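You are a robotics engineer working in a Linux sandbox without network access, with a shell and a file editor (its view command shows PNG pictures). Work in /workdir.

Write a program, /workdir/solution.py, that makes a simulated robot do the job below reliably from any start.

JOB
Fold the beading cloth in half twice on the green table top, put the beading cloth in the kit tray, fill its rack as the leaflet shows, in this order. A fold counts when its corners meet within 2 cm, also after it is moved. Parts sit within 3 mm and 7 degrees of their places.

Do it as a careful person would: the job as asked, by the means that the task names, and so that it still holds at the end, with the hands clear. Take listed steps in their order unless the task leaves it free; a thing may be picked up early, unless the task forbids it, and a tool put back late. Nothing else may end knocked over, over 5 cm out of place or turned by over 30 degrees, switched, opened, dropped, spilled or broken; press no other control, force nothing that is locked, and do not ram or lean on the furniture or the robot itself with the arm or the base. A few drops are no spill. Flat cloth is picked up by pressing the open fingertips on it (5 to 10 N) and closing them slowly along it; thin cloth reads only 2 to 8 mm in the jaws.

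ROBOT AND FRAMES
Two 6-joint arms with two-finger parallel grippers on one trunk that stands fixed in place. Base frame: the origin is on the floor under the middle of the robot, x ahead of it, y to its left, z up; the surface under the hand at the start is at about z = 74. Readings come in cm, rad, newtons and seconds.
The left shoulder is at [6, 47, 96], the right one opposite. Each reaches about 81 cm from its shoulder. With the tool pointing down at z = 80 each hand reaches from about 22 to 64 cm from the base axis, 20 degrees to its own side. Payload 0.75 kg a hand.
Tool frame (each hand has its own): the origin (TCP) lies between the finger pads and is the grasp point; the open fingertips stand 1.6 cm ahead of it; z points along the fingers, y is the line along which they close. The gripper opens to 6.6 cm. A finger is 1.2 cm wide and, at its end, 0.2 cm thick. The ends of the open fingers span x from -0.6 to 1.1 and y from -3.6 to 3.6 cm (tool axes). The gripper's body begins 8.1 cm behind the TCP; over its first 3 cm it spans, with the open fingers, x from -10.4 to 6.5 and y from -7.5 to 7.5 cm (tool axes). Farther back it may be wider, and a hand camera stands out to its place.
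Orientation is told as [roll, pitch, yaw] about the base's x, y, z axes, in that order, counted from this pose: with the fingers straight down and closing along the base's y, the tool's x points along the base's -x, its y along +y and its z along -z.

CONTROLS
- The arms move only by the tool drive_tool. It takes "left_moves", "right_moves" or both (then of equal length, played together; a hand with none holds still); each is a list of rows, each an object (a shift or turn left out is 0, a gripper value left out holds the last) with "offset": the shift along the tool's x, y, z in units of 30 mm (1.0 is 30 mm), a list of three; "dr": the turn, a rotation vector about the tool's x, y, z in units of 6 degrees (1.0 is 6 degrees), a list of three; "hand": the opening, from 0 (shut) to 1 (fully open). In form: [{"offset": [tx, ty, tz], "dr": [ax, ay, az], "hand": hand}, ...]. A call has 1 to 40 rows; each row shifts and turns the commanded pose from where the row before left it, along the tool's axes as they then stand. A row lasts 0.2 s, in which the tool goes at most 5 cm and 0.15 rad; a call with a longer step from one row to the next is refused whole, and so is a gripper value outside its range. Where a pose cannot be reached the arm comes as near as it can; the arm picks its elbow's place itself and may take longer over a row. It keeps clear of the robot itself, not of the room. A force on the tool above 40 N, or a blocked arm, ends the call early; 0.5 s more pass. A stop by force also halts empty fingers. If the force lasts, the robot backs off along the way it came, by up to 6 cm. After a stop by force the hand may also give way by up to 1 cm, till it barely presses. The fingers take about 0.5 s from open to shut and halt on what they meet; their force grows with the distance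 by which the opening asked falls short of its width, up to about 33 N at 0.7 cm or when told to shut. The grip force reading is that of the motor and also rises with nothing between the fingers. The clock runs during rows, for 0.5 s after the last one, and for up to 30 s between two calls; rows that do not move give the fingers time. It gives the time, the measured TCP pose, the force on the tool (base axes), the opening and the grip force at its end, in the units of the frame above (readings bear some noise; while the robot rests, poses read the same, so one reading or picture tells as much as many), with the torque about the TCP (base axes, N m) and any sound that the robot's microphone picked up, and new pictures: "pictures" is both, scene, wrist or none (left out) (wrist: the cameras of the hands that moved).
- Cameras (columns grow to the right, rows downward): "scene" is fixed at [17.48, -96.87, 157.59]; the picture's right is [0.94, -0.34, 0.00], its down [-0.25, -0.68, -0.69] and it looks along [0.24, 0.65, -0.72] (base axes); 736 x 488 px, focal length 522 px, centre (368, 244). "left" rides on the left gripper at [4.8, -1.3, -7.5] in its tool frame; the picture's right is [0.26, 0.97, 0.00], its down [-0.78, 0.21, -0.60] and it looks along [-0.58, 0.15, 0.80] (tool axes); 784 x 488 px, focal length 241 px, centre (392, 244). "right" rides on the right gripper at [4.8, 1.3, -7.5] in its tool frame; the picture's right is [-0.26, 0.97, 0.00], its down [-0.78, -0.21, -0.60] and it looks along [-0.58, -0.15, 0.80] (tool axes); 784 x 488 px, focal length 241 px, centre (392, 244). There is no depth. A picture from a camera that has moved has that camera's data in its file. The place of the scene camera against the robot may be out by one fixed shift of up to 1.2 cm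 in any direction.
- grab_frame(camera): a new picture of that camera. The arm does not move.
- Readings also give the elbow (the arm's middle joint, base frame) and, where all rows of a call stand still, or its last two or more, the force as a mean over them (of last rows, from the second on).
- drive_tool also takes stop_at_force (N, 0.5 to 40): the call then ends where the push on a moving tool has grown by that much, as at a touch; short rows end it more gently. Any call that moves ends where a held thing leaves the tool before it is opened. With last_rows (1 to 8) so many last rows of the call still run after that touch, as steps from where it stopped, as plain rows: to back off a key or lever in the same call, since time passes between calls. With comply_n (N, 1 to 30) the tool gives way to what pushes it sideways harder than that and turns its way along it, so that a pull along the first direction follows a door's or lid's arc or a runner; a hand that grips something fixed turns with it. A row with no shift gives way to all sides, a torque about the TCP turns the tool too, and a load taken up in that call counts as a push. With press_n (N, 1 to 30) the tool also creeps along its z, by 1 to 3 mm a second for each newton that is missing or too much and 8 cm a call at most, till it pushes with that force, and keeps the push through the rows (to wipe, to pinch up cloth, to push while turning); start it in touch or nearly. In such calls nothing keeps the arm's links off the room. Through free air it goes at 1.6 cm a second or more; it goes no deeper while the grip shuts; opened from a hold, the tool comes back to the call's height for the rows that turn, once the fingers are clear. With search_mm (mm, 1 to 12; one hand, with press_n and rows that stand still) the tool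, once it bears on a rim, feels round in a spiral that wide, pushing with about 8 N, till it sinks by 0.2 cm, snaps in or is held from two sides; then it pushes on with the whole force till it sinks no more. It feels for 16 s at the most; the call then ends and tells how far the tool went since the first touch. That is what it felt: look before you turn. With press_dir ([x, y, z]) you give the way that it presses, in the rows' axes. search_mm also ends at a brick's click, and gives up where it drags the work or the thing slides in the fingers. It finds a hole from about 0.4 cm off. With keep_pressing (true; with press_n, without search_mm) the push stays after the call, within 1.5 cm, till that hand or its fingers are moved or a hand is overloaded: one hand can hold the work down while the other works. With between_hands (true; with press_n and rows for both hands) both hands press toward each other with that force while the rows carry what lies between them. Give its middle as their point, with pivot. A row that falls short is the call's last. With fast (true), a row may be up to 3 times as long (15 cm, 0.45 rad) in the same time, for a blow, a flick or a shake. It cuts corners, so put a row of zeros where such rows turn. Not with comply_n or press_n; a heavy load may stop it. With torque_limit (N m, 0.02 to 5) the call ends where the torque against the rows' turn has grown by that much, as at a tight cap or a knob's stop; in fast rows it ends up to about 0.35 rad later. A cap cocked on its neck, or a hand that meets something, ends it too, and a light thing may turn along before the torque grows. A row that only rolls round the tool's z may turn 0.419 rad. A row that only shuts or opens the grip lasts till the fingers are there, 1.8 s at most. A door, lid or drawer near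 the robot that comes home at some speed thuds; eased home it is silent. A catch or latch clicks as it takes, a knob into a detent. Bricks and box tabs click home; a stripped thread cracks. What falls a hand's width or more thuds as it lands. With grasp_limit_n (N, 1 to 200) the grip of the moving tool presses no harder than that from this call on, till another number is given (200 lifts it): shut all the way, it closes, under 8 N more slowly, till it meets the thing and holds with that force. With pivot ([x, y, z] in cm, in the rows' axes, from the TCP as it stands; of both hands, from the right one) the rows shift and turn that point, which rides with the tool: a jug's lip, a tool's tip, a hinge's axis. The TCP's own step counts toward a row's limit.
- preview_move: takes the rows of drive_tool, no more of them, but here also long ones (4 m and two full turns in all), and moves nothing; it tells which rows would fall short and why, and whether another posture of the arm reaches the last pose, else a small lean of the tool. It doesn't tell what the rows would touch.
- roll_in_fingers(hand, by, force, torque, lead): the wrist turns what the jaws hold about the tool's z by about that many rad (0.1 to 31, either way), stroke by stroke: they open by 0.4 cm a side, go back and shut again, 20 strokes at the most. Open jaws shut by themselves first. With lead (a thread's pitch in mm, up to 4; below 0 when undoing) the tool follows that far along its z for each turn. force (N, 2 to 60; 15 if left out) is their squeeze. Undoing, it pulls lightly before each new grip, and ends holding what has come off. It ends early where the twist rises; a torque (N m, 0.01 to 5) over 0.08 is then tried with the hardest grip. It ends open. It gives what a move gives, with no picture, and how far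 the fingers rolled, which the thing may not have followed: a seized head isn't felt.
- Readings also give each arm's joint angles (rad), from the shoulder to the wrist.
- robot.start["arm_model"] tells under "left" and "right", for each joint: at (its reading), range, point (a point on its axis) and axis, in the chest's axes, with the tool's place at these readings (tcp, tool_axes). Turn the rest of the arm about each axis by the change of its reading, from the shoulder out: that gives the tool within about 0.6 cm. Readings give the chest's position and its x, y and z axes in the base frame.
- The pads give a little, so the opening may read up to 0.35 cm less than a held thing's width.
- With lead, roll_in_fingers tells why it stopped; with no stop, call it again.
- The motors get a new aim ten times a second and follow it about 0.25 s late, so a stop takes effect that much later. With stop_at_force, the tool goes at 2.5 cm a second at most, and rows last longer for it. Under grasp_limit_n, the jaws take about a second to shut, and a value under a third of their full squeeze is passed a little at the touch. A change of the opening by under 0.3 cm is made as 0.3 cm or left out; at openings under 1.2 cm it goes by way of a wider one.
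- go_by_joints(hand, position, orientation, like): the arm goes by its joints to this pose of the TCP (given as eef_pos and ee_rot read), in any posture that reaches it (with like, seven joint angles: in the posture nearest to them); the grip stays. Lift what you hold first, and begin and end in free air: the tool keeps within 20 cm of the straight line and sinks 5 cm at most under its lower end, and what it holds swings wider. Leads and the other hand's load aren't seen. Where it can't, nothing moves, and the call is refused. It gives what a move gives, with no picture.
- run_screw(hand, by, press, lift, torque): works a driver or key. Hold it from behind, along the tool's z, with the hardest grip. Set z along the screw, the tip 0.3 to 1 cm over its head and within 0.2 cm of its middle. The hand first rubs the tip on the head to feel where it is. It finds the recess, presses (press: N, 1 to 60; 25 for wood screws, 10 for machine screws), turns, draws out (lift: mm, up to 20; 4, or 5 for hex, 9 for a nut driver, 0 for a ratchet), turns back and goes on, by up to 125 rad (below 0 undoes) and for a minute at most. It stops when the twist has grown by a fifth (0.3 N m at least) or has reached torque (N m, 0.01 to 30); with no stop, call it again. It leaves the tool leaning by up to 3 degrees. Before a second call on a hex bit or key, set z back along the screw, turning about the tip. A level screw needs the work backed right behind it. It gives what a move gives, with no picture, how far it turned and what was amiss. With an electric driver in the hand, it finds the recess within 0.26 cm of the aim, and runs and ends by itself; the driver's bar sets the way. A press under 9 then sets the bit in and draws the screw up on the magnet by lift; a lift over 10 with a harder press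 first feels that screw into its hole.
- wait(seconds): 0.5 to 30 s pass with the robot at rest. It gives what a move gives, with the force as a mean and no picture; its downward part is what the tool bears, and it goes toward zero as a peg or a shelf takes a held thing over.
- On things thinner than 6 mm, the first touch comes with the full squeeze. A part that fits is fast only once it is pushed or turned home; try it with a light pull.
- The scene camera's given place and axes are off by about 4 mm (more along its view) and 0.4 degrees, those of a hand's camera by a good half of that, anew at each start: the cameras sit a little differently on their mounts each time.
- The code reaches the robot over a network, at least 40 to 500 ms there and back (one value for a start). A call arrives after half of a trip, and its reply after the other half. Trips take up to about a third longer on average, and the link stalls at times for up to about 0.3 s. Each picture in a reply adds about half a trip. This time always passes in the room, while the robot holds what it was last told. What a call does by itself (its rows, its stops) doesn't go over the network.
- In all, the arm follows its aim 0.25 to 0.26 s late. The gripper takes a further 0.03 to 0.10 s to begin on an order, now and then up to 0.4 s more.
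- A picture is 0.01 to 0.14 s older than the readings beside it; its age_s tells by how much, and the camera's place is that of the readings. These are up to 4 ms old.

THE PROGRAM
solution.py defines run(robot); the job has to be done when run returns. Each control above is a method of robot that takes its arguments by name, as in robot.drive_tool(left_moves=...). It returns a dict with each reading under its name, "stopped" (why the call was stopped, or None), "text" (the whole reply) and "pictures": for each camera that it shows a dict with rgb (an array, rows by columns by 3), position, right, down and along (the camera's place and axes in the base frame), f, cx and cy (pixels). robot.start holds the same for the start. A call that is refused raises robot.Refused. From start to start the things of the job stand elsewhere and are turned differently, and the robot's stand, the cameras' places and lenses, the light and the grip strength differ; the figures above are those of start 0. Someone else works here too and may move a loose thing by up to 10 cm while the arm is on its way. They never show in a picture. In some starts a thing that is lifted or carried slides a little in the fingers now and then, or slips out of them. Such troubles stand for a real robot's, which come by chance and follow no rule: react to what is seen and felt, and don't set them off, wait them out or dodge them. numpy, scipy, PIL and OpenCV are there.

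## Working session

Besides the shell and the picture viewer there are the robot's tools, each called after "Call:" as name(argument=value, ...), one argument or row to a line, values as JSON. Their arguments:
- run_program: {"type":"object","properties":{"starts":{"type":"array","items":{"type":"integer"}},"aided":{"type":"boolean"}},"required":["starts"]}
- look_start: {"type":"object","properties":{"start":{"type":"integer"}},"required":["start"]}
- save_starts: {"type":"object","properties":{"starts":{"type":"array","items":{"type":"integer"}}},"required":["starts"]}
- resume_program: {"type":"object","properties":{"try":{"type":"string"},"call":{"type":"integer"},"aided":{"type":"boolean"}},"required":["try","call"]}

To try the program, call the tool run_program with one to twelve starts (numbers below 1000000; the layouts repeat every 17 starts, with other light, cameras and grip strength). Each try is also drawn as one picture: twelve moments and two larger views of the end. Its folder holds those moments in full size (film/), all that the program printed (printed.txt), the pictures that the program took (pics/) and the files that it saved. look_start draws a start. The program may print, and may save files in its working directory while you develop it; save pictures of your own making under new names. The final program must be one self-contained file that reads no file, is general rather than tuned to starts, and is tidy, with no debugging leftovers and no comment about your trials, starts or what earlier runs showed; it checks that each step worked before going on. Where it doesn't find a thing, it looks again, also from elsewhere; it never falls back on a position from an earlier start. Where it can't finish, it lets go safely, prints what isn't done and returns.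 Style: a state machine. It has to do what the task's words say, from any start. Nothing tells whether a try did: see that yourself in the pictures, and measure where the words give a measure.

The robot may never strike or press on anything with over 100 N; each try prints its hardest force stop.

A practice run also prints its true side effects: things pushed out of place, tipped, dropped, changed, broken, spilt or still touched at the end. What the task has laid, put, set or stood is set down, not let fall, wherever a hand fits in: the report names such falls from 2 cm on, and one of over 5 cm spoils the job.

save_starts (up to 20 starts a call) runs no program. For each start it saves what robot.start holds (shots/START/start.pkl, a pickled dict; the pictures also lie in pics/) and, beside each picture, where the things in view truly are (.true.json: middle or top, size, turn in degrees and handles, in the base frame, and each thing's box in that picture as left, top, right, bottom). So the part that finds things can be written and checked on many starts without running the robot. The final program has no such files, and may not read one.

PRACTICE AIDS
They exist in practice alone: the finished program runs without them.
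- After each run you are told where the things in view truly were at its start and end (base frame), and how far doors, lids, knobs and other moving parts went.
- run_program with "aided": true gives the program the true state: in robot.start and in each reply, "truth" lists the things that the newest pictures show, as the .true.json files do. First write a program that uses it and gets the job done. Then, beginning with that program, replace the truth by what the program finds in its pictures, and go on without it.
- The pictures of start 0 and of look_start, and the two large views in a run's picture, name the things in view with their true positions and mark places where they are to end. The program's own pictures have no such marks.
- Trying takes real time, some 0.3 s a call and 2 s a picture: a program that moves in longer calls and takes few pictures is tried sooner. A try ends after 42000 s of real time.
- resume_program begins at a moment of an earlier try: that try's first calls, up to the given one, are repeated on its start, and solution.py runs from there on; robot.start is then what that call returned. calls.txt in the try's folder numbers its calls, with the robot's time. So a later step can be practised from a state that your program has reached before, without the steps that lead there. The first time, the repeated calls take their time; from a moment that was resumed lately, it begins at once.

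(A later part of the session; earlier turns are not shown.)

```bash
cd /workdir; ls -R runs | head -70; head -70 runs/002_start0/printed.txt | cut -c1-400; head -5 runs/002_start0/calls.txt | cut -c1-200
```

```text
runs:
002_start0

runs/002_start0:
calls.txt
film
film.png
log.pkl
pics
printed.txt
solution.py

runs/002_start0/film:
00_0s.png
01_6s.png
02_12s.png
03_12s.png
04_17s.png
05_22s.png
06_27s.png
07_34s.png
08_42s.png
09_42s.png
10_50s.png
11_50s.png

runs/002_start0/pics:
000_left.json
000_left.png
000_right.json
000_right.png
000_scene.json
000_scene.png
005_right.json
005_right.png
005_scene.json
005_scene.png
037_right.json
037_right.png
038_right.json
038_right.png
040_right.json
040_right.png
041_right.json
041_right.png
042_right.json
042_right.png
043_right.json
043_right.png
045_right.json
045_right.png
046_right.json
046_right.png
/workdir/runs/002_start0 ['.link', 'solution.py', 'printed.txt', 'pics'] True ['Refused', 'start']
t: 0.8
left_eef_pos: [41.14, 20.07, 98.48]
left_ee_rot: [0.011, 0.014, -0.002]
left_wrist_force: [2.7, -2.7, 2.4]
left_mean force: [2.02, -1.09, 1.03]
left_torque: [0.08, 0.05, -0.04]
left_opening: 6.59
left_gripper_force: 0.1
left_joint angles: [0.653, 0.314, 0.0, 1.398, 0.002, 1.447, 0.651]
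left_elbow: [17.91, 37.9, 122.71]
right_eef_pos: [32.17, -14.72, 106.2]
right_ee_rot: [-0.019, 0.012, 0.004]
right_wrist_force: [0.3, -0.6, -0.8]
right_mean force: [0.01, -0.22, -0.34]
right_torque: [0.08, 0.0, 0.02]
right_opening: 6.59
right_gripper_force: 0.2
right_joint angles: [0.89, 0.211, 0.0, 1.292, -0.002, 1.663, 0.887]
right_elbow: [13.59, -37.62, 124.08]
right joints allow a turn about the tool's z of: [2.094, -3.84]
chest position: [0.0, 0.01, 96.0]
chest axes: [[1.0, 0.0, 0.0], [0.0, 1.0, 0.0], [0.0, 0.0, 1.0]]
[32.17, -14.72, 106.2] [-0.019, 0.012, 0.004] 1.7
[32.17, -14.72, 106.2] [-0.019, 0.012, 0.004] 2.6
[32.17, -14.73, 106.2] [-0.019, 0.012, 0.004] 3.5
go [ 40. -33. 100.] [0, 0, 0] -> [40.1, -32.76, 99.71] [0.007, 0.011, -0.006] [7.3, 3.2, 1.7] None 6.0
t: 6.0
left_eef_pos: [41.12, 20.07, 98.45]
left_ee_rot: [0.011, 0.014, -0.002]
left_wrist_force: [1.1, -1.1, 0.9]
left_torque: [0.07, 0.07, -0.01]
left_opening: 6.59
left_gripper_force: 0.2
left_joint angles: [0.654, 0.314, 0.0, 1.4, 0.002, 1.447, 0.651]
left_elbow: [17.81, 37.91, 122.71]
right_eef_pos: [40.1, -32.76, 99.71]
right_ee_rot: [0.007, 0.011, -0.006]
right_wrist_force: [7.3, 3.2, 1.7]
right_torque: [-0.08, 0.03, -0.09]
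right_opening: 6.59
right_gripper_force: 0.0
right_joint angles: [0.389, 0.058, 0.0, 1.71, 0.012, 1.381, 0.393]
right_elbow: [13.11, -44.08, 125.6]
right joints allow a turn about the tool's z of: [2.618, -3.316]
chest position: [0.0, 0.01, 96.0]
chest axes: [[1.0, 0.0, 0.0], [0.0, 1.0, 0.0], [0.0, 0.0, 1.0]]
dict_keys(['stopped', 'text', 't', 'left_eef_pos', 'left_ee_rot', 'left_wrist_force', 'left_torque', 'left_opening', 'left_gripper_force', 'left_joint angles', 'left_elbow', 'right_eef_pos', 'right_ee_rot', 'right_wrist_force', 'right_torque', 'right_opening', 'right_gripper_force', 'right_joint angles', 'right_elbow', "right joints allow a turn about the tool's z of", 'chest position', 'chest axe
[40.09, -32.75, 99.71] [0.009, 0.011, -0.006] 7.1
[40.08, -32.76, 99.7] [0.009, 0.011, -0.006] 8.0
[40.07, -32.77, 99.7] [0.009, 0.011, -0.006] 8.8
(0.1, 0, 0) [39.89, -32.85, 99.62] [0.009, 0.012, -0.006] [8.2, 3.3, 1.6] [0.389, 0.051, 0.0, 1.723, 0.012, 1.377, 0.391]
(0.1, 0, 0) [39.56, -32.98, 99.63] [0.007, 0.012, -0.006] [8.3, 3.6, 0.8] [0.389, 0.042, 0.0, 1.735, 0.012, 1.375, 0.391]
(0.1, 0, 0) [39.28, -33.0, 99.65] [0.007, 0.012, -0.006] [9.3, 3.6, 2.1] [0.391, 0.031, 0.0, 1.745, 0.012, 1.374, 0.393]
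(0.1, 0, 0) [39.01, -33.01, 99.72] [0.009, 0.012, -0.006] [8.4, 2.5, 1.3] [0.394, 0.023, 0.0, 1.756, 0.012, 1.372, 0.394]
(-0.1, 0, 0) [38.99, -33.01, 99.72] [0.009, 0.012, -0.004] [2.1, -0.1, 0.4] [0.394, 0.023, 0.0, 1.756, 0.012, 1.372, 0.394]
(-0.1, 0, 0) [39.05, -32.99, 99.79] [0.009, 0.009, -0.004] [-7.1, -2.9, -2.5] [0.394, 0.023, 0.0, 1.752, 0.012, 1.372, 0.394]
(-0.1, 0, 0) [39.36, -32.87, 99.8] [0.009, 0.009, -0.004] [-7.4, -2.2, -3.4] [0.394, 0.033, 0.0, 1.74, 0.012, 1.374, 0.394]
(-0.1, 0, 0) [39.63, -32.84, 99.75] [0.009, 0.009, -0.004] [-7.2, -1.7, -3.2] [0.391, 0.042, 0.0, 1.731, 0.012, 1.375, 0.391]
(0, 0.1, 0) [39.77, -32.79, 99.86] [0.01, 0.009, -0.004] [-6.1, -4.0, -2.2] [0.391, 0.045, 0.0, 1.723, 0.012, 1.379, 0.391]
(0, 0.1, 0) [39.78, -32.6, 99.83] [0.01, 0.009, -0.004] [-6.6, -2.8, -3.1] [0.396, 0.047, 0.0, 1.719, 0.012, 1.379, 0.398]
(0, 0.1, 0) [39.77, -32.37, 99.82] [0.01, 0.009, -0.004] [-6.5, -4.5, -3.5] [0.401, 0.051, 0.0, 1.717, 0.012, 1.379, 0.403]
(0, 0.1, 0) [39.73, -31.99, 99.82] [0.01, 0.009, -0.004] [-6.8, -3.9, -2.9] [0.412, 0.054, 0.0, 1.712, 0.012, 1.379, 0.412]
(0, -0.1, 0) [39.76, -31.97, 99.85] [0.01, 0.009, -0.004] [-3.7, -1.5, -1.4] [0.412, 0.054, 0.0, 1.71, 0.012, 1.381, 0.412]
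(0, -0.1, 0) [39.81, -32.1, 99.84] [0.01, 0.007, -0.004] [-0.2, 0.9, -0.3] [0.408, 0.054, 0.0, 1.71, 0.012, 1.381, 0.407]
(0, -0.1, 0) [39.95, -32.4, 99.87] [0.01, 0.007, -0.004] [4.6, 3.3, 1.8] [0.398, 0.054, 0.0, 1.71, 0.012, 1.381, 0.398]
(0, -0.1, 0) [39.97, -32.68, 99.76] [0.009, 0.009, -0.004] [6.5, 3.8, 0.8] [0.393, 0.054, 0.0, 1.714, 0.012, 1.379, 0.393]
(0, 0, 0.1) [39.98, -32.72, 99.56] [0.01, 0.009, -0.004] [5.7, 3.2, 1.5] [0.391, 0.054, 0.0, 1.721, 0.012, 1.37, 0.391]
(0, 0, 0.1) [40.02, -32.69, 99.35] [0.012, 0.006, -0.004] [6.0, 2.0, 2.4] [0.391, 0.054, 0.0, 1.728, 0.012, 1.36, 0.391]
(0, 0, 0.1) [40.05, -32.7, 99.19] [0.012, 0.002, -0.003] [3.4, 0.9, 2.8] [0.391, 0.054, 0.0, 1.735, 0.012, 1.351, 0.391]
1 0.8 s drive_tool
2 1.7 s drive_tool
3 2.6 s drive_tool
4 3.5 s drive_tool
5 6.0 s drive_tool
```

```bash
cd /workdir; cat > mont.py <<'E'
import sys
from PIL import Image, ImageDraw
# mont.py out cols scale files...
out,cols,sc=sys.argv[1],int(sys.argv[2]),float(sys.argv[3]); fs=sys.argv[4:]
ims=[Image.open(f).convert('RGB') for f in fs]
w=int(max(i.width for i in ims)*sc); h=int(max(i.height for i in ims)*sc)
M=Image.new('RGB',(w*cols,h*((len(ims)+cols-1)//cols)))
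for k,(i,f) in enumerate(zip(ims,fs)):
    i=i.resize((int(i.width*sc),int(i.height*sc)),Image.LANCZOS)
    d=ImageDraw.Draw(i); t='/'.join(f.split('/')[-3:]).replace('pics/','').replace('film/','')[-34:]; d.rectangle((0,0,6*len(t)+4,12),fill=(0,0,0)); d.text((2,0),t,fill=(255,255,0))
    M.paste(i,((k%cols)*w,(k//cols)*h))
M.save(out)
E
cd runs/002_start0/pics; python3 /workdir/mont.py /workdir/v/a.png 2 1 037_right.png 038_right.png 040_right.png 042_right.png 043_right.png 046_right.png
```

```text
(no output)
```

View /workdir/v/a.png

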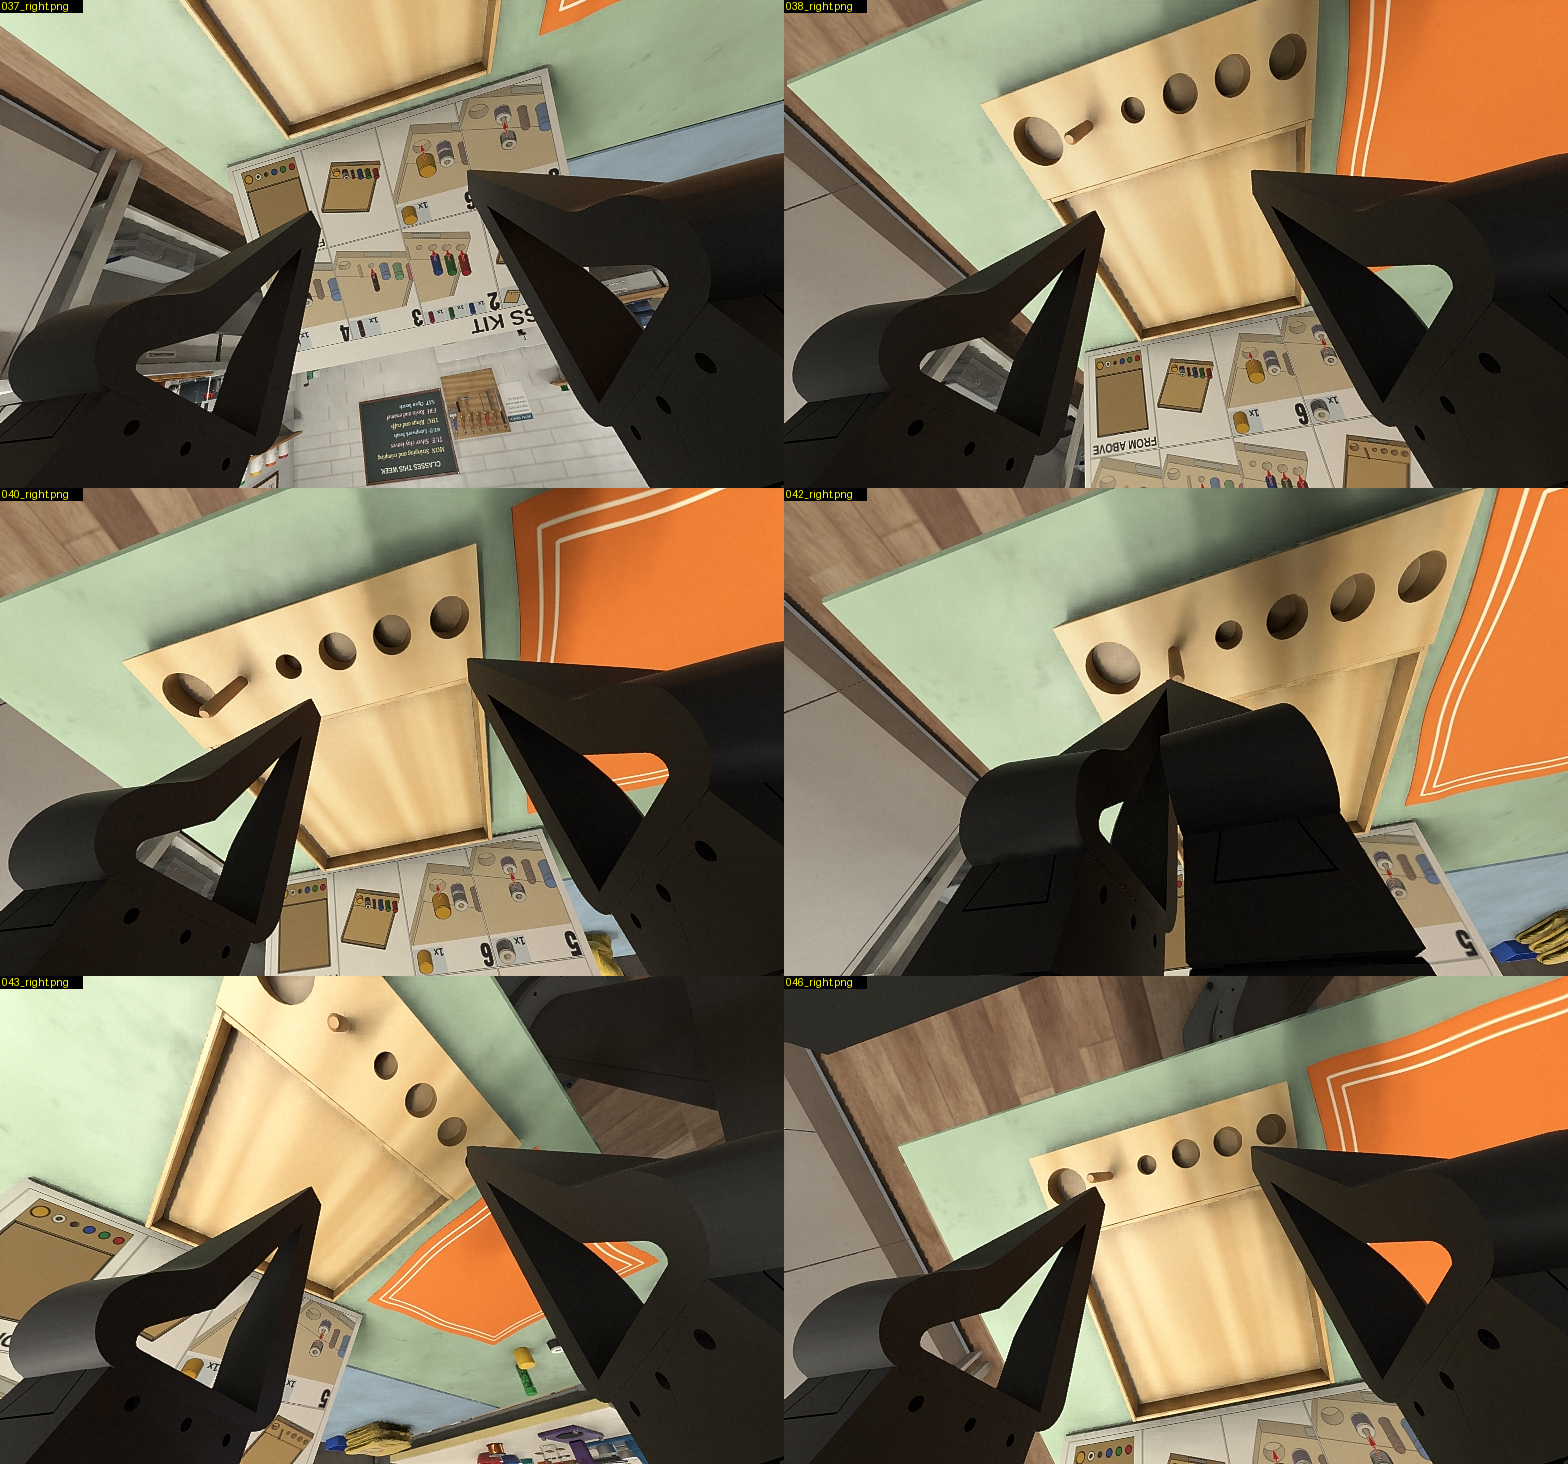

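```bash
cd /workdir; cat > t1.py <<'E'
import pickle,numpy as np,cv2
from scipy.spatial.transform import Rotation as Rot
from scipy.optimize import least_squares
L=pickle.load(open('runs/002_start0/log.pkl','rb'))
pics=[r['pictures']['right'] for k,r in L if r['pictures'] and 'right' in r['pictures']]
print(len(pics))
p=pics[3]
def cam(p): return np.array(p['position']),np.array([p['right'],p['down'],p['along']]).T
def proj(P,c,R,f=241.4): q=(P-c)@R; return q[...,:2]/q[...,2:]*f+[392,244]
c,R=cam(p)
uv=np.array([(122,173),(476,57),(326,382),(492,350)],float)
for z in (76,76.5,77):
    P=np.array([[30,-47.5,z],[30,-23.5,z],[62,-47.5,z],[62,-23.5,z]])
    s=least_squares(lambda x:(proj(P,c+x[:3],Rot.from_rotvec(x[3:]).as_matrix()@R)-uv).ravel(),np.zeros(6))
    print(z,s.x[:3],np.degrees(s.x[3:]),s.fun.round(1))
    c2,R2=c+s.x[:3],Rot.from_rotvec(s.x[3:]).as_matrix()@R
    for u in [(187,207),(243,194),(288,178),(337,163),(392,146),(449,129)]:
        d=R2@np.array([(u[0]-392)/241.4,(u[1]-244)/241.4,1]); print((c2+d*(z-c2[2])/d[2]).round(2),end='')
    print()
print(L[4][1]['truth'])
E
python3 t1.py; python3 -c "
from PIL import Image
M=Image.new('RGB',(1600,1300))
M.paste(Image.open('runs/002_start0/pics/040_right.png').crop((110,40,510,240)).resize((1600,800),Image.BICUBIC),(0,0))
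M.paste(Image.open('runs/002_start0/pics/043_right.png').crop((230,0,480,170)).resize((750,510),Image.BICUBIC),(0,800))
M.paste(Image.open('runs/002_start0/pics/037_right.png').crop((220,60,570,270)).resize((850,510),Image.BICUBIC).rotate(180),(750,800))
M.save('v/a.png')
"
```

```text
9
76 [-0.32481743 -0.34150791  0.12891647] [ 2.71609914  0.51240584 -0.93788548] [ 0.7  1.2  0.3 -0.9 -2.   0.  -0.3 -0.2]
[ 33.27 -45.3   76.  ][ 33.54 -40.78  76.  ][ 33.38 -37.08  76.  ][ 33.37 -33.35  76.  ][ 33.35 -29.38  76.  ][ 33.36 -25.5   76.  ]
76.5 [-0.3248176  -0.34150785  0.62891637] [ 2.71609895  0.51240543 -0.93788542] [ 0.7  1.2  0.3 -0.9 -2.   0.  -0.3 -0.2]
[ 33.27 -45.3   76.5 ][ 33.54 -40.78  76.5 ][ 33.38 -37.08  76.5 ][ 33.37 -33.35  76.5 ][ 33.35 -29.38  76.5 ][ 33.36 -25.5   76.5 ]
77 [-0.3248178  -0.34150724  1.12891594] [ 2.71609745  0.51240479 -0.93788553] [ 0.7  1.2  0.3 -0.9 -2.   0.  -0.3 -0.2]
[ 33.27 -45.3   77.  ][ 33.54 -40.78  77.  ][ 33.38 -37.08  77.  ][ 33.37 -33.35  77.  ][ 33.35 -29.38  77.  ][ 33.36 -25.5   77.  ]
[{'name': 'beading cloth', 'centre': [44.0, -3.5, 74.1], 'corners': [[58.0, 14.2, 74.1], [25.8, 11.6, 74.1], [28.9, -20.6, 74.1], [61.1, -18.0, 74.1]], 'top_z': 74.3, 'own_corners': [[25.8, 11.6, 74.1], [28.9, -20.6, 74.1], [61.1, -18.0, 74.1], [58.0, 14.2, 74.1]], 'lies_open': 1.0}, {'name': 'green table top', 'top': [54.5, -2.0, 74.0], 'size': [119.0, 59.0], 'yaw': -90.0}, {'name': 'kit tray', 'top': [50.0, -35.5, 74.5], 'size': [22.6, 22.6], 'yaw': -90.0}, {'name': 'sample tube', 'centre': [43.9, 29.5, 77.2], 'size': [2.5, 2.4, 6.4], 'yaw': -24.0, 'tilt': 0, 'foot_top_z': [74.0, 80.4]}, {'name': 'sample tube', 'centre': [60.3, 28.6, 77.2], 'size': [2.5, 2.4, 6.4], 'yaw': 61.0, 'tilt': 0, 'foot_top_z': [74.0, 80.4]}, {'name': 'sample tube',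 'centre': [33.1, 22.4, 77.2], 'size': [2.5, 2.4, 6.4], 'yaw': 148.0, 'tilt': 0, 'foot_top_z': [74.0, 80.4]}, {'name': 'needle case', 'centre': [43.4, 19.3, 77.2], 'size': [1.6, 1.5, 6.5], 'yaw': -96.0, 'tilt': 0, 'foot_top_z': [74.0, 80.5]}, {'name': 'thread bobbin', 'centre': [27.0, 18.9, 75.1], 'size': [2.7, 2.7, 2.2], 'yaw': 99.0, 'tilt': 0, 'foot_top_z': [74.0, 76.2]}, {'name': 'thread bobbin', 'centre': [48.9, 23.3, 75.1], 'size': [2.7, 2.7, 2.2], 'yaw': 152.0, 'tilt': 0, 'foot_top_z': [74.0, 76.2]}, {'name': 'beeswax cake', 'centre': [55.8, 21.7, 75.7], 'size': [3.5, 3.3, 3.4], 'yaw': -166.0, 'tilt': 0, 'foot_top_z': [74.0, 77.4]}, {'name': 'kit tray', 'centre': [46.0, -35.5, 77.5], 'size': [24.0, 32.0, 7.1], 'yaw': -90.0, 'tilt': 0, 'foot_top_z': [74.0, 81.1]}, {'name': 'leaflet', 'centre': [74.0, -37.3, 87.3], 'size': [42.0, 19.3, 26.5], 'yaw': -91.0, 'tilt': 0, 'foot_top_z': [74.0, 100.5]}]
```

View /workdir/v/a.png

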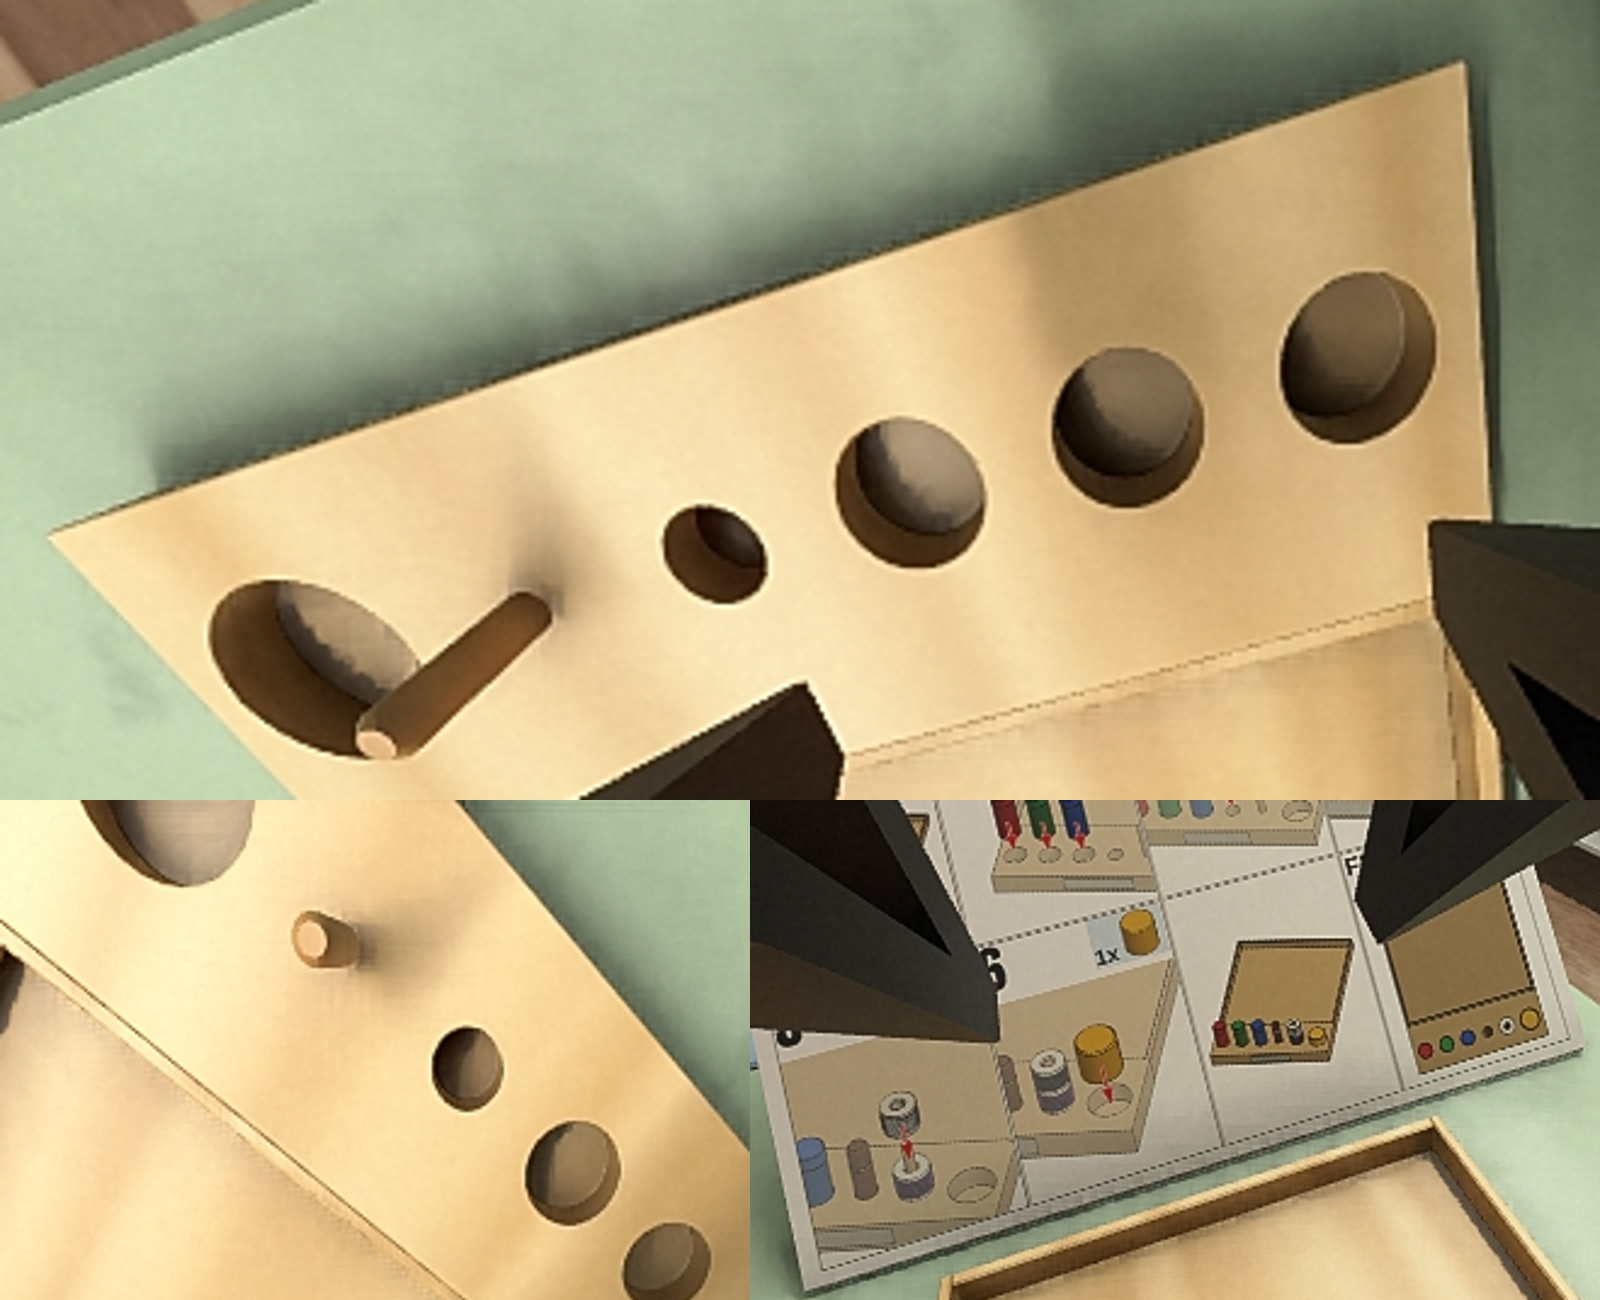

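```bash
cd /workdir; mkdir -p dev; cat > dev/lib.py <<'E'
import os, pickle, numpy as np
from scipy.spatial.transform import Rotation as Rot
np.set_printoptions(precision=2,suppress=True,linewidth=160)
R0=np.diag([-1.,1,-1])
SH={'left':np.array([6,47,96.]),'right':np.array([6,-47,96.])}
def rpy(r,p,y): return Rot.from_euler('xyz',[r,p,y]).as_matrix()@R0
def ori(yaw,tilt=0,az=0):
    "fingers lean by tilt (deg) toward azimuth az (deg); yaw deg"
    a=np.radians(az); ax=np.array([np.sin(a),-np.cos(a),0])
    return Rot.from_rotvec(ax*np.radians(tilt)).as_matrix()@rpy(0,0,np.radians(yaw))
def reach(h,p,R): return np.linalg.norm(np.array(p)-R[:,2]*19.97-SH[h])
class Bot:
    def __init__(s,robot):
        s.robot=robot; s.r=robot.start; s.log=[]; s.truth=s.r.get('truth')
    def pose(s,h): return np.array(s.r[h+'_eef_pos']), rpy(*s.r[h+'_ee_rot'])
    def call(s,name,*a,**k):
        r=getattr(s.robot,name)(*a,**k); s.log.append((name,k,r))
        if 'left_eef_pos' in r: s.r=r
        if r.get('truth'): s.truth=r['truth']
        return r
    def drive(s,**k): return s.call('drive_tool',**k)
    def show(s,tag,hs):
        r=s.r
        print(f"[{len(s.log)}] {tag} t={r['t']}",*[f"{h[0]} {r[h+'_eef_pos']} {r[h+'_ee_rot']} F{r[h+'_wrist_force']} o{r[h+'_opening']} g{r[h+'_gripper_force']}" for h in hs],r['stopped'] or '')
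    def path(s,ways,step=2.5,rot=0.1,hand=None,hold=0,tag='go',**k):
        "ways: {hand:[(p,R),...]} equal lengths"
        hs=list(ways); cur={h:s.pose(h) for h in hs}; rows={h:[] for h in hs}
        for j in range(len(ways[hs[0]])):
            seg={}
            for h in hs:
                p,R=ways[h][j]; p=np.array(p,float); R=cur[h][1] if R is None else R
                seg[h]=(p-cur[h][0],Rot.from_matrix(cur[h][1].T@R).as_rotvec(),p,R)
            n=int(max(max(1,np.ceil(np.linalg.norm(d)/step),np.ceil(np.linalg.norm(rv)/rot)) for d,rv,_,_ in seg.values()))
            for h in hs:
                d,rv,p,R=seg[h]
                for i in range(n):
                    Ri=cur[h][1]@Rot.from_rotvec(rv*i/n).as_matrix()
                    row={'offset':list(Ri.T@d/n/3),'dr':list(np.degrees(rv)/n/6)}
                    if hand is not None: row['hand']=hand
                    rows[h].append(row)
                cur[h]=(p,R)
        for h in hs: rows[h]+=[{}]*hold
        N=len(rows[hs[0]])
        for i in range(0,N,40):
            kk=dict(k)
            if i+40<N: kk.pop('pictures',None)
            r=s.drive(**{h+'_moves':rows[h][i:i+40] for h in hs},**kk)
            if r['stopped']: break
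        s.show(tag,hs); return r
    def go(s,h,p,R=None,**k): return s.path({h:[(p,R)]},**k)
    def grip(s,hs,a,b,n=1,hold=0,**k):
        rows=[{'hand':float(v)} for v in np.linspace(a,b,n+1)[1:]]+[{}]*hold
        r=s.drive(**{h+'_moves':rows for h in hs},**k); s.show('grip',hs); return r
    def cloth(s):
        for t in s.truth:
            if t['name']=='beading cloth': return t
    def save(s): pickle.dump(s.log,open('log.pkl','wb'))
E
cat > solution.py <<'E'
import sys; sys.path.insert(0,'/workdir/dev')
from lib import *
def run(robot):
    b=Bot(robot)
    c=np.array(b.cloth()['own_corners'])  # NL, NR, FR, FL
    ex=(c[3]-c[0]); ex/=np.linalg.norm(ex); ey=np.array([-ex[1],ex[0],0]); yaw=np.degrees(np.arctan2(ex[1],ex[0]))
    up=np.array([0,0,1.])
    op=0.5
    pl=c[0]+ex*1.2-ey*2.5; pr=c[1]+ex*1.2+ey*2.5
    R=ori(yaw)
    b.path({'left':[(pl+up*12,R)],'right':[(pr+up*12,R)]},hand=op,pictures='both')
    b.path({'left':[(pl+up*3.5,R)],'right':[(pr+up*3.5,R)]},pictures='both')
    for h in ('left','right'):
        r=b.drive(**{h+'_moves':[{}]*10},press_n=7,pictures='wrist'); b.show('press',[h]); print(r['text'][-400:] if h=='left' else '')
        b.grip([h],op,0,n=10,hold=2,press_n=7,pictures='both')
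        print(b.cloth())
    b.path({h:[(b.pose(h)[0]+up*6+ex*2,None)] for h in ('left','right')},step=1.5,pictures='both')
    print(b.cloth())
    b.save()
E
```

```text
(no output)
```

Call:
run_program(
  starts=[0],
  aided=true,
)

```text
start 0: the program ran to its end; ended at 22 s after 7 calls; force stops 0; side effects: none; picture: runs/003_start0/film.png
truly, at the start (base frame, cm): beading cloth middle [44.0, -3.5, 74.1], its own corners [[25.8, 11.6, 74.1], [28.9, -20.6, 74.1], [61.1, -18.0, 74.1], [58.0, 14.2, 74.1]], 100% lying open; green table top top [54.5, -2.0, 74.0], turned -90.0 degrees; kit tray top [50.0, -35.5, 74.5], turned -90.0 degrees; sample tube middle [43.9, 29.5, 77.2], turned -24.0 degrees; sample tube middle [60.3, 28.6, 77.2], turned 61.0 degrees; sample tube middle [33.1, 22.4, 77.2], turned 148.0 degrees; needle case middle [43.4, 19.3, 77.2], turned -96.0 degrees; thread bobbin middle [27.0, 18.9, 75.1], turned 99.0 degrees; thread bobbin middle [48.9, 23.3, 75.1], turned 152.0 degrees; beeswax cake middle [55.8, 21.7, 75.7], turned -166.0 degrees; kit tray middle [46.0, -35.5, 77.5], turned -90.0 degrees
truly, at the end (base frame, cm): beading cloth middle [43.6, -3.1, 74.1], its own corners [[25.8, 11.7, 74.1], [28.6, -19.7, 74.1], [60.6, -17.8, 74.1], [57.8, 14.4, 74.1]], 100% lying open; green table top top [54.5, -2.0, 74.0], turned -90.0 degrees; kit tray top [50.0, -35.5, 74.5], turned -90.0 degrees; sample tube middle [43.9, 29.5, 77.2], turned -24.0 degrees; sample tube middle [60.3, 28.6, 77.2], turned 61.0 degrees; needle case middle [43.4, 19.3, 77.2], turned -96.0 degrees; thread bobbin middle [27.0, 18.9, 75.1], turned 99.0 degrees; thread bobbin middle [48.9, 23.3, 75.1], turned 152.0 degrees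; beeswax cake middle [55.8, 21.7, 75.7], turned -166.0 degrees; kit tray middle [46.0, -35.5, 77.5], turned -90.0 degrees
[1] go t=2.4 l [27.54, 9.22, 86.55] [-0.005, -0.009, 0.078] F[0.2, 0.0, 3.2] o3.3 g0.0 r [30.04, -17.6, 86.7] [0.009, -0.009, 0.085] F[0.2, 1.7, 2.5] o3.3 g0.2 
[2] go t=4.2 l [27.42, 9.08, 77.64] [-0.002, -0.006, 0.089] F[1.3, -0.3, 3.1] o3.3 g0.0 r [29.85, -17.91, 77.5] [0.005, -0.003, 0.085] F[-0.8, 2.0, 2.7] o3.3 g0.0 
[3] press t=7.2 l [27.48, 8.97, 75.56] [-0.009, -0.007, 0.089] F[-1.7, 4.5, 14.4] o3.3 g0.5 
, 1.3, 2.9]
right_mean force: [0.59, 1.38, 2.74]
right_torque: [-0.08, 0.04, 0.03]
right_opening: 3.3
right_gripper_force: 0.1
right_joint angles: [0.883, 0.447, 0.0, 2.004, 0.002, 0.686, 0.798]
right_elbow: [17.58, -32.81, 120.5]
left joints allow a turn about the tool's z of: [4.189, -1.92]
chest position: [-0.01, 0.01, 96.0]
chest axes: [[1.0, 0.0, 0.0001], [0.0, 1.0, 0.0], [-0.0001, 0.0, 1.0]]
[4] grip t=10.4 l [27.49, 8.9, 75.56] [-0.007, -0.007, 0.089] F[1.1, -0.9, 3.1] o0.36 g0.1 stopped in row 9 (left hand): the held thing left the tool; the commanded pose is now the measured one
{'name': 'beading cloth', 'centre': [43.8, -3.2, 74.1], 'corners': [[57.8, 14.3, 74.1], [26.0, 10.8, 74.1], [28.5, -20.0, 74.1], [60.8, -17.9, 74.1]], 'top_z': 75.0, 'own_corners': [[26.0, 10.8, 74.1], [28.5, -20.0, 74.1], [60.8, -17.9, 74.1], [57.8, 14.3, 74.1]], 'lies_open': 1.0}
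[5] press t=13.9 r [29.99, -17.84, 75.7] [0.01, -0.012, 0.086] F[-3.6, -3.7, 13.2] o3.32 g0.8 

[6] grip t=19.4 r [30.06, -17.62, 75.66] [0.016, -0.01, 0.084] F[-3.0, -2.5, 10.6] o0.0 g25.7 
{'name': 'beading cloth', 'centre': [43.8, -3.1, 74.1], 'corners': [[57.9, 14.3, 74.1], [25.9, 11.4, 74.1], [28.6, -18.2, 74.0], [60.6, -17.9, 74.1]], 'top_z': 75.5, 'own_corners': [[25.9, 11.4, 74.1], [28.6, -18.2, 74.0], [60.6, -17.9, 74.1], [57.9, 14.3, 74.1]], 'lies_open': 1.0}
[7] go t=21.3 l [28.88, 9.5, 80.65] [0.016, 0.005, 0.086] F[-2.2, -0.3, -5.3] o0.43 g0.2 r [31.22, -18.07, 80.15] [-0.012, 0.018, 0.089] F[-2.5, -0.4, -4.1] o0.0 g25.7 
{'name': 'beading cloth', 'centre': [43.6, -3.1, 74.1], 'corners': [[57.8, 14.4, 74.1], [25.8, 11.7, 74.1], [28.6, -19.7, 74.1], [60.6, -17.8, 74.1]], 'top_z': 74.5, 'own_corners': [[25.8, 11.7, 74.1], [28.6, -19.7, 74.1], [60.6, -17.8, 74.1], [57.8, 14.4, 74.1]], 'lies_open': 1.0}
```

```bash
cd /workdir/runs/003_start0/pics; ls *.png; python3 /workdir/mont.py /workdir/v/a.png 3 0.66 $(ls *.png | grep -v ^000 | grep -v scene) $(ls *scene.png | tail -2)
```

```text
000_left.png
000_right.png
000_scene.png
001_left.png
001_right.png
001_scene.png
002_left.png
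002_right.png
002_scene.png
003_left.png
004_left.png
004_scene.png
005_right.png
006_right.png
006_scene.png
007_left.png
007_right.png
007_scene.png
```

View /workdir/v/a.png

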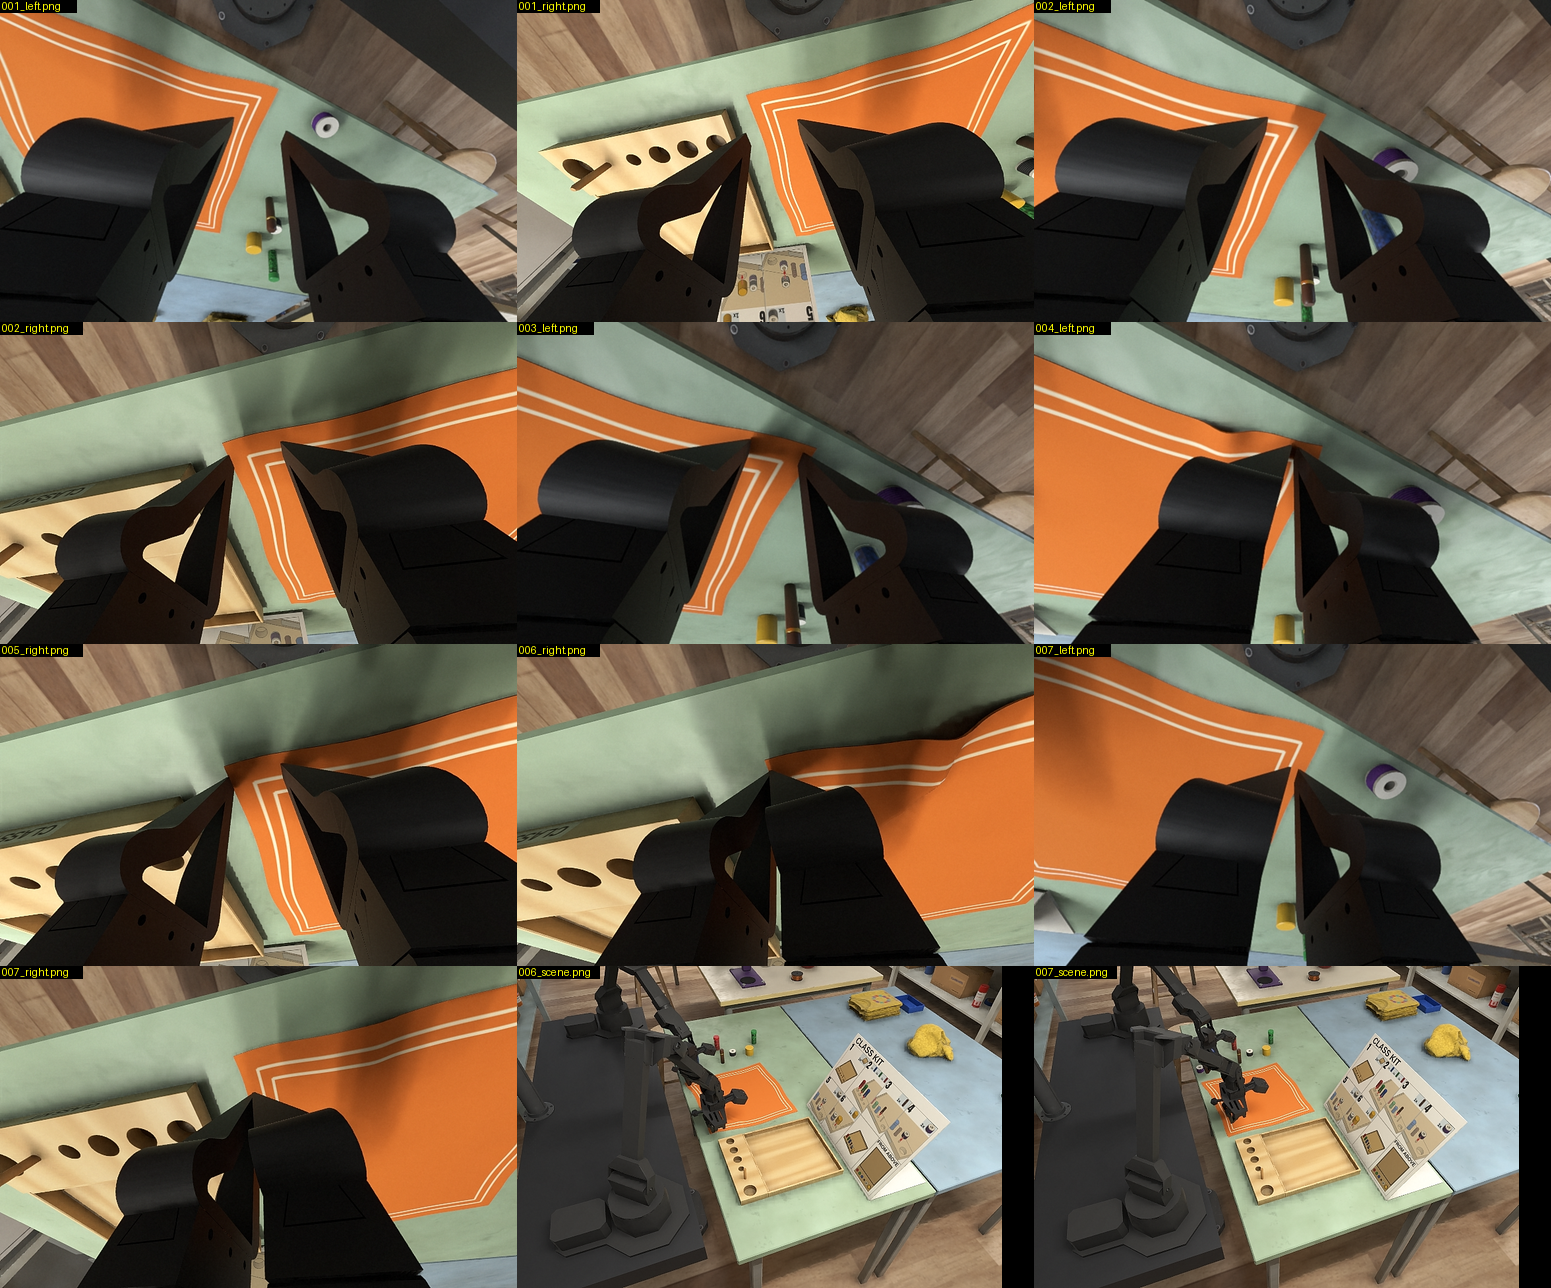

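```bash
cd /workdir; cat > solution.py <<'E'
import sys; sys.path.insert(0,'/workdir/dev')
from lib import *
def run(robot):
    b=Bot(robot); up=np.array([0,0,1.])
    b.go('left',[30,14,84],ori(0,40,-90+20))
    for (dx,dy,dyaw,F,roll) in [(1.5,4.5,0,7,0),(4.5,1.5,90,7,0),(3.5,3.5,-45,7,0),(1.5,4.5,0,7,-3)]:
        h='right'
        c=np.array(b.cloth()['own_corners'])  # NL, NR, FR, FL
        ex=(c[3]-c[0]); ex/=np.linalg.norm(ex); ey=np.array([-ex[1],ex[0],0]); yaw=np.degrees(np.arctan2(ex[1],ex[0]))
        p=c[1]+ex*dx+ey*dy; R=Rot.from_euler('x',roll,degrees=True).as_matrix()@ori(yaw+dyaw)
        print('variant',dx,dy,dyaw,F,roll)
        b.go(h,p+up*10,R,hand=1)
        b.go(h,p+up*3,R)
        r=b.drive(**{h+'_moves':[{}]*10},press_n=F,pictures='wrist'); b.show('press',[h])
        b.grip([h],1,0,n=15,hold=2,press_n=F,pictures='wrist')
        p1=b.pose(h)[0]
        b.go(h,p1+up*6+ex*1,None,step=1.5,pictures='both')
        print(b.cloth())
        b.go(h,p1+up*1,None,step=1.5)
        b.grip([h],0,1,n=3)
        b.go(h,p1+up*10,None,pictures='scene')
        print(b.cloth())
    b.save()
E
```

```text
(no output)
```

Call:
run_program(
  starts=[0],
  aided=true,
)

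```text
start 0: the program ran to its end; ended at 89 s after 33 calls; force stops 0; side effects: none; picture: runs/004_start0/film.png
truly, at the start (base frame, cm): beading cloth middle [44.0, -3.5, 74.1], its own corners [[25.8, 11.6, 74.1], [28.9, -20.6, 74.1], [61.1, -18.0, 74.1], [58.0, 14.2, 74.1]], 100% lying open; green table top top [54.5, -2.0, 74.0], turned -90.0 degrees; kit tray top [50.0, -35.5, 74.5], turned -90.0 degrees; sample tube middle [43.9, 29.5, 77.2], turned -24.0 degrees; sample tube middle [60.3, 28.6, 77.2], turned 61.0 degrees; sample tube middle [33.1, 22.4, 77.2], turned 148.0 degrees; needle case middle [43.4, 19.3, 77.2], turned -96.0 degrees; thread bobbin middle [27.0, 18.9, 75.1], turned 99.0 degrees; thread bobbin middle [48.9, 23.3, 75.1], turned 152.0 degrees; beeswax cake middle [55.8, 21.7, 75.7], turned -166.0 degrees; kit tray middle [46.0, -35.5, 77.5], turned -90.0 degrees
truly, at the end (base frame, cm): beading cloth middle [38.5, -8.2, 74.4], its own corners [[22.2, 4.2, 70.8], [28.0, -17.0, 74.1], [52.9, -23.4, 74.1], [52.1, 8.4, 74.1]], 84% lying open; green table top top [54.5, -2.0, 74.0], turned -90.0 degrees; kit tray top [50.0, -35.5, 74.5], turned -90.0 degrees; sample tube middle [43.9, 29.5, 77.2], turned -24.0 degrees; sample tube middle [60.3, 28.6, 77.2], turned 61.0 degrees; sample tube middle [33.1, 22.4, 77.2], turned 148.0 degrees; needle case middle [43.4, 19.3, 77.2], turned -96.0 degrees; thread bobbin middle [27.0, 18.9, 75.1], turned 99.0 degrees; thread bobbin middle [48.9, 23.3, 75.1], turned 152.0 degrees; beeswax cake middle [55.8, 21.7, 75.7], turned -166.0 degrees; kit tray middle [46.0, -35.5, 77.5], turned -90.0 degrees
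, 0.4, 2.1] o6.57 g0.0 
[20] press t=52.4 r [30.88, -16.27, 75.74] [0.028, 0.0, -0.792] F[-2.0, -4.1, 17.1] o6.59 g1.4 
[21] grip t=59.6 r [30.72, -16.11, 75.63] [0.026, 0.009, -0.794] F[-1.9, -1.1, 10.6] o0.22 g32.8 
[22] go t=61.4 r [30.96, -16.65, 80.12] [-0.01, 0.003, -0.794] F[-1.5, -0.1, -4.7] o0.21 g33.0 
{'name': 'beading cloth', 'centre': [40.0, -6.3, 74.8], 'corners': [[55.2, 9.8, 74.1], [23.0, 9.7, 73.5], [27.7, -15.4, 79.2], [55.3, -22.5, 74.1]], 'top_z': 81.1, 'own_corners': [[23.0, 9.7, 73.5], [29.9, -17.5, 76.7], [55.3, -22.5, 74.1], [55.2, 9.8, 74.1]], 'lies_open': 0.94}
[23] go t=62.9 r [31.36, -16.21, 77.66] [0.009, 0.005, -0.794] F[-3.2, -5.3, 3.0] o0.21 g33.1 
[24] grip t=64.8 r [31.37, -16.16, 77.59] [0.007, 0.0, -0.794] F[-3.2, -5.6, 1.1] o6.59 g0.1 
[25] go t=66.2 r [30.5, -16.38, 84.73] [-0.014, -0.002, -0.794] F[-0.5, -2.3, -4.4] o6.59 g0.0 
{'name': 'beading cloth', 'centre': [39.9, -6.5, 74.2], 'corners': [[55.2, 9.8, 74.1], [23.0, 9.7, 73.5], [30.2, -21.1, 75.3], [55.4, -22.5, 74.1]], 'top_z': 77.1, 'own_corners': [[23.0, 9.7, 73.5], [29.5, -18.6, 74.1], [55.4, -22.5, 74.1], [55.2, 9.8, 74.1]], 'lies_open': 0.98}
variant 1.5 4.5 0 7 -3
[26] go t=68.6 r [31.16, -13.91, 84.9] [-0.033, -0.009, -0.01] F[-5.4, -6.0, 0.5] o6.59 g0.1 
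[27] go t=70.1 r [31.4, -13.54, 77.57] [-0.042, -0.012, 0.014] F[1.4, 0.7, 2.9] o6.59 g0.1 
[28] press t=72.8 r [31.38, -13.51, 75.68] [-0.038, -0.014, 0.016] F[-1.6, -2.1, 13.9] o6.59 g0.1 
[29] grip t=82.0 r [31.42, -13.6, 75.7] [-0.04, -0.012, 0.015] F[-0.3, -1.4, 9.9] o0.29 g8.0 
[30] go t=83.8 r [31.62, -14.08, 80.13] [-0.07, 0.011, 0.017] F[-0.9, -0.5, -5.0] o0.29 g8.3 
{'name': 'beading cloth', 'centre': [38.6, -8.3, 75.1], 'corners': [[52.1, 8.4, 74.1], [21.7, 4.1, 70.9], [28.9, -18.4, 78.3], [52.9, -23.4, 74.1]], 'top_z': 82.2, 'own_corners': [[21.7, 4.1, 70.9], [27.1, -15.9, 77.2], [52.9, -23.4, 74.1], [52.1, 8.4, 74.1]], 'lies_open': 0.84}
[31] go t=85.2 r [31.93, -13.63, 77.7] [-0.056, 0.002, 0.017] F[-4.6, -6.8, 2.4] o0.29 g8.1 
[32] grip t=87.1 r [32.07, -13.55, 77.66] [-0.052, -0.006, 0.016] F[-3.8, -5.1, 1.4] o6.59 g0.1 
[33] go t=88.6 r [31.23, -13.75, 84.74] [-0.073, 0.007, 0.021] F[-0.1, -0.8, -4.6] o6.59 g0.0 
{'name': 'beading cloth', 'centre': [38.5, -8.2, 74.4], 'corners': [[52.1, 8.4, 74.1], [22.2, 4.2, 70.8], [24.3, -14.7, 74.2], [52.9, -23.4, 74.1]], 'top_z': 78.5, 'own_corners': [[22.2, 4.2, 70.8], [28.0, -17.0, 74.1], [52.9, -23.4, 74.1], [52.1, 8.4, 74.1]], 'lies_open': 0.84}
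```

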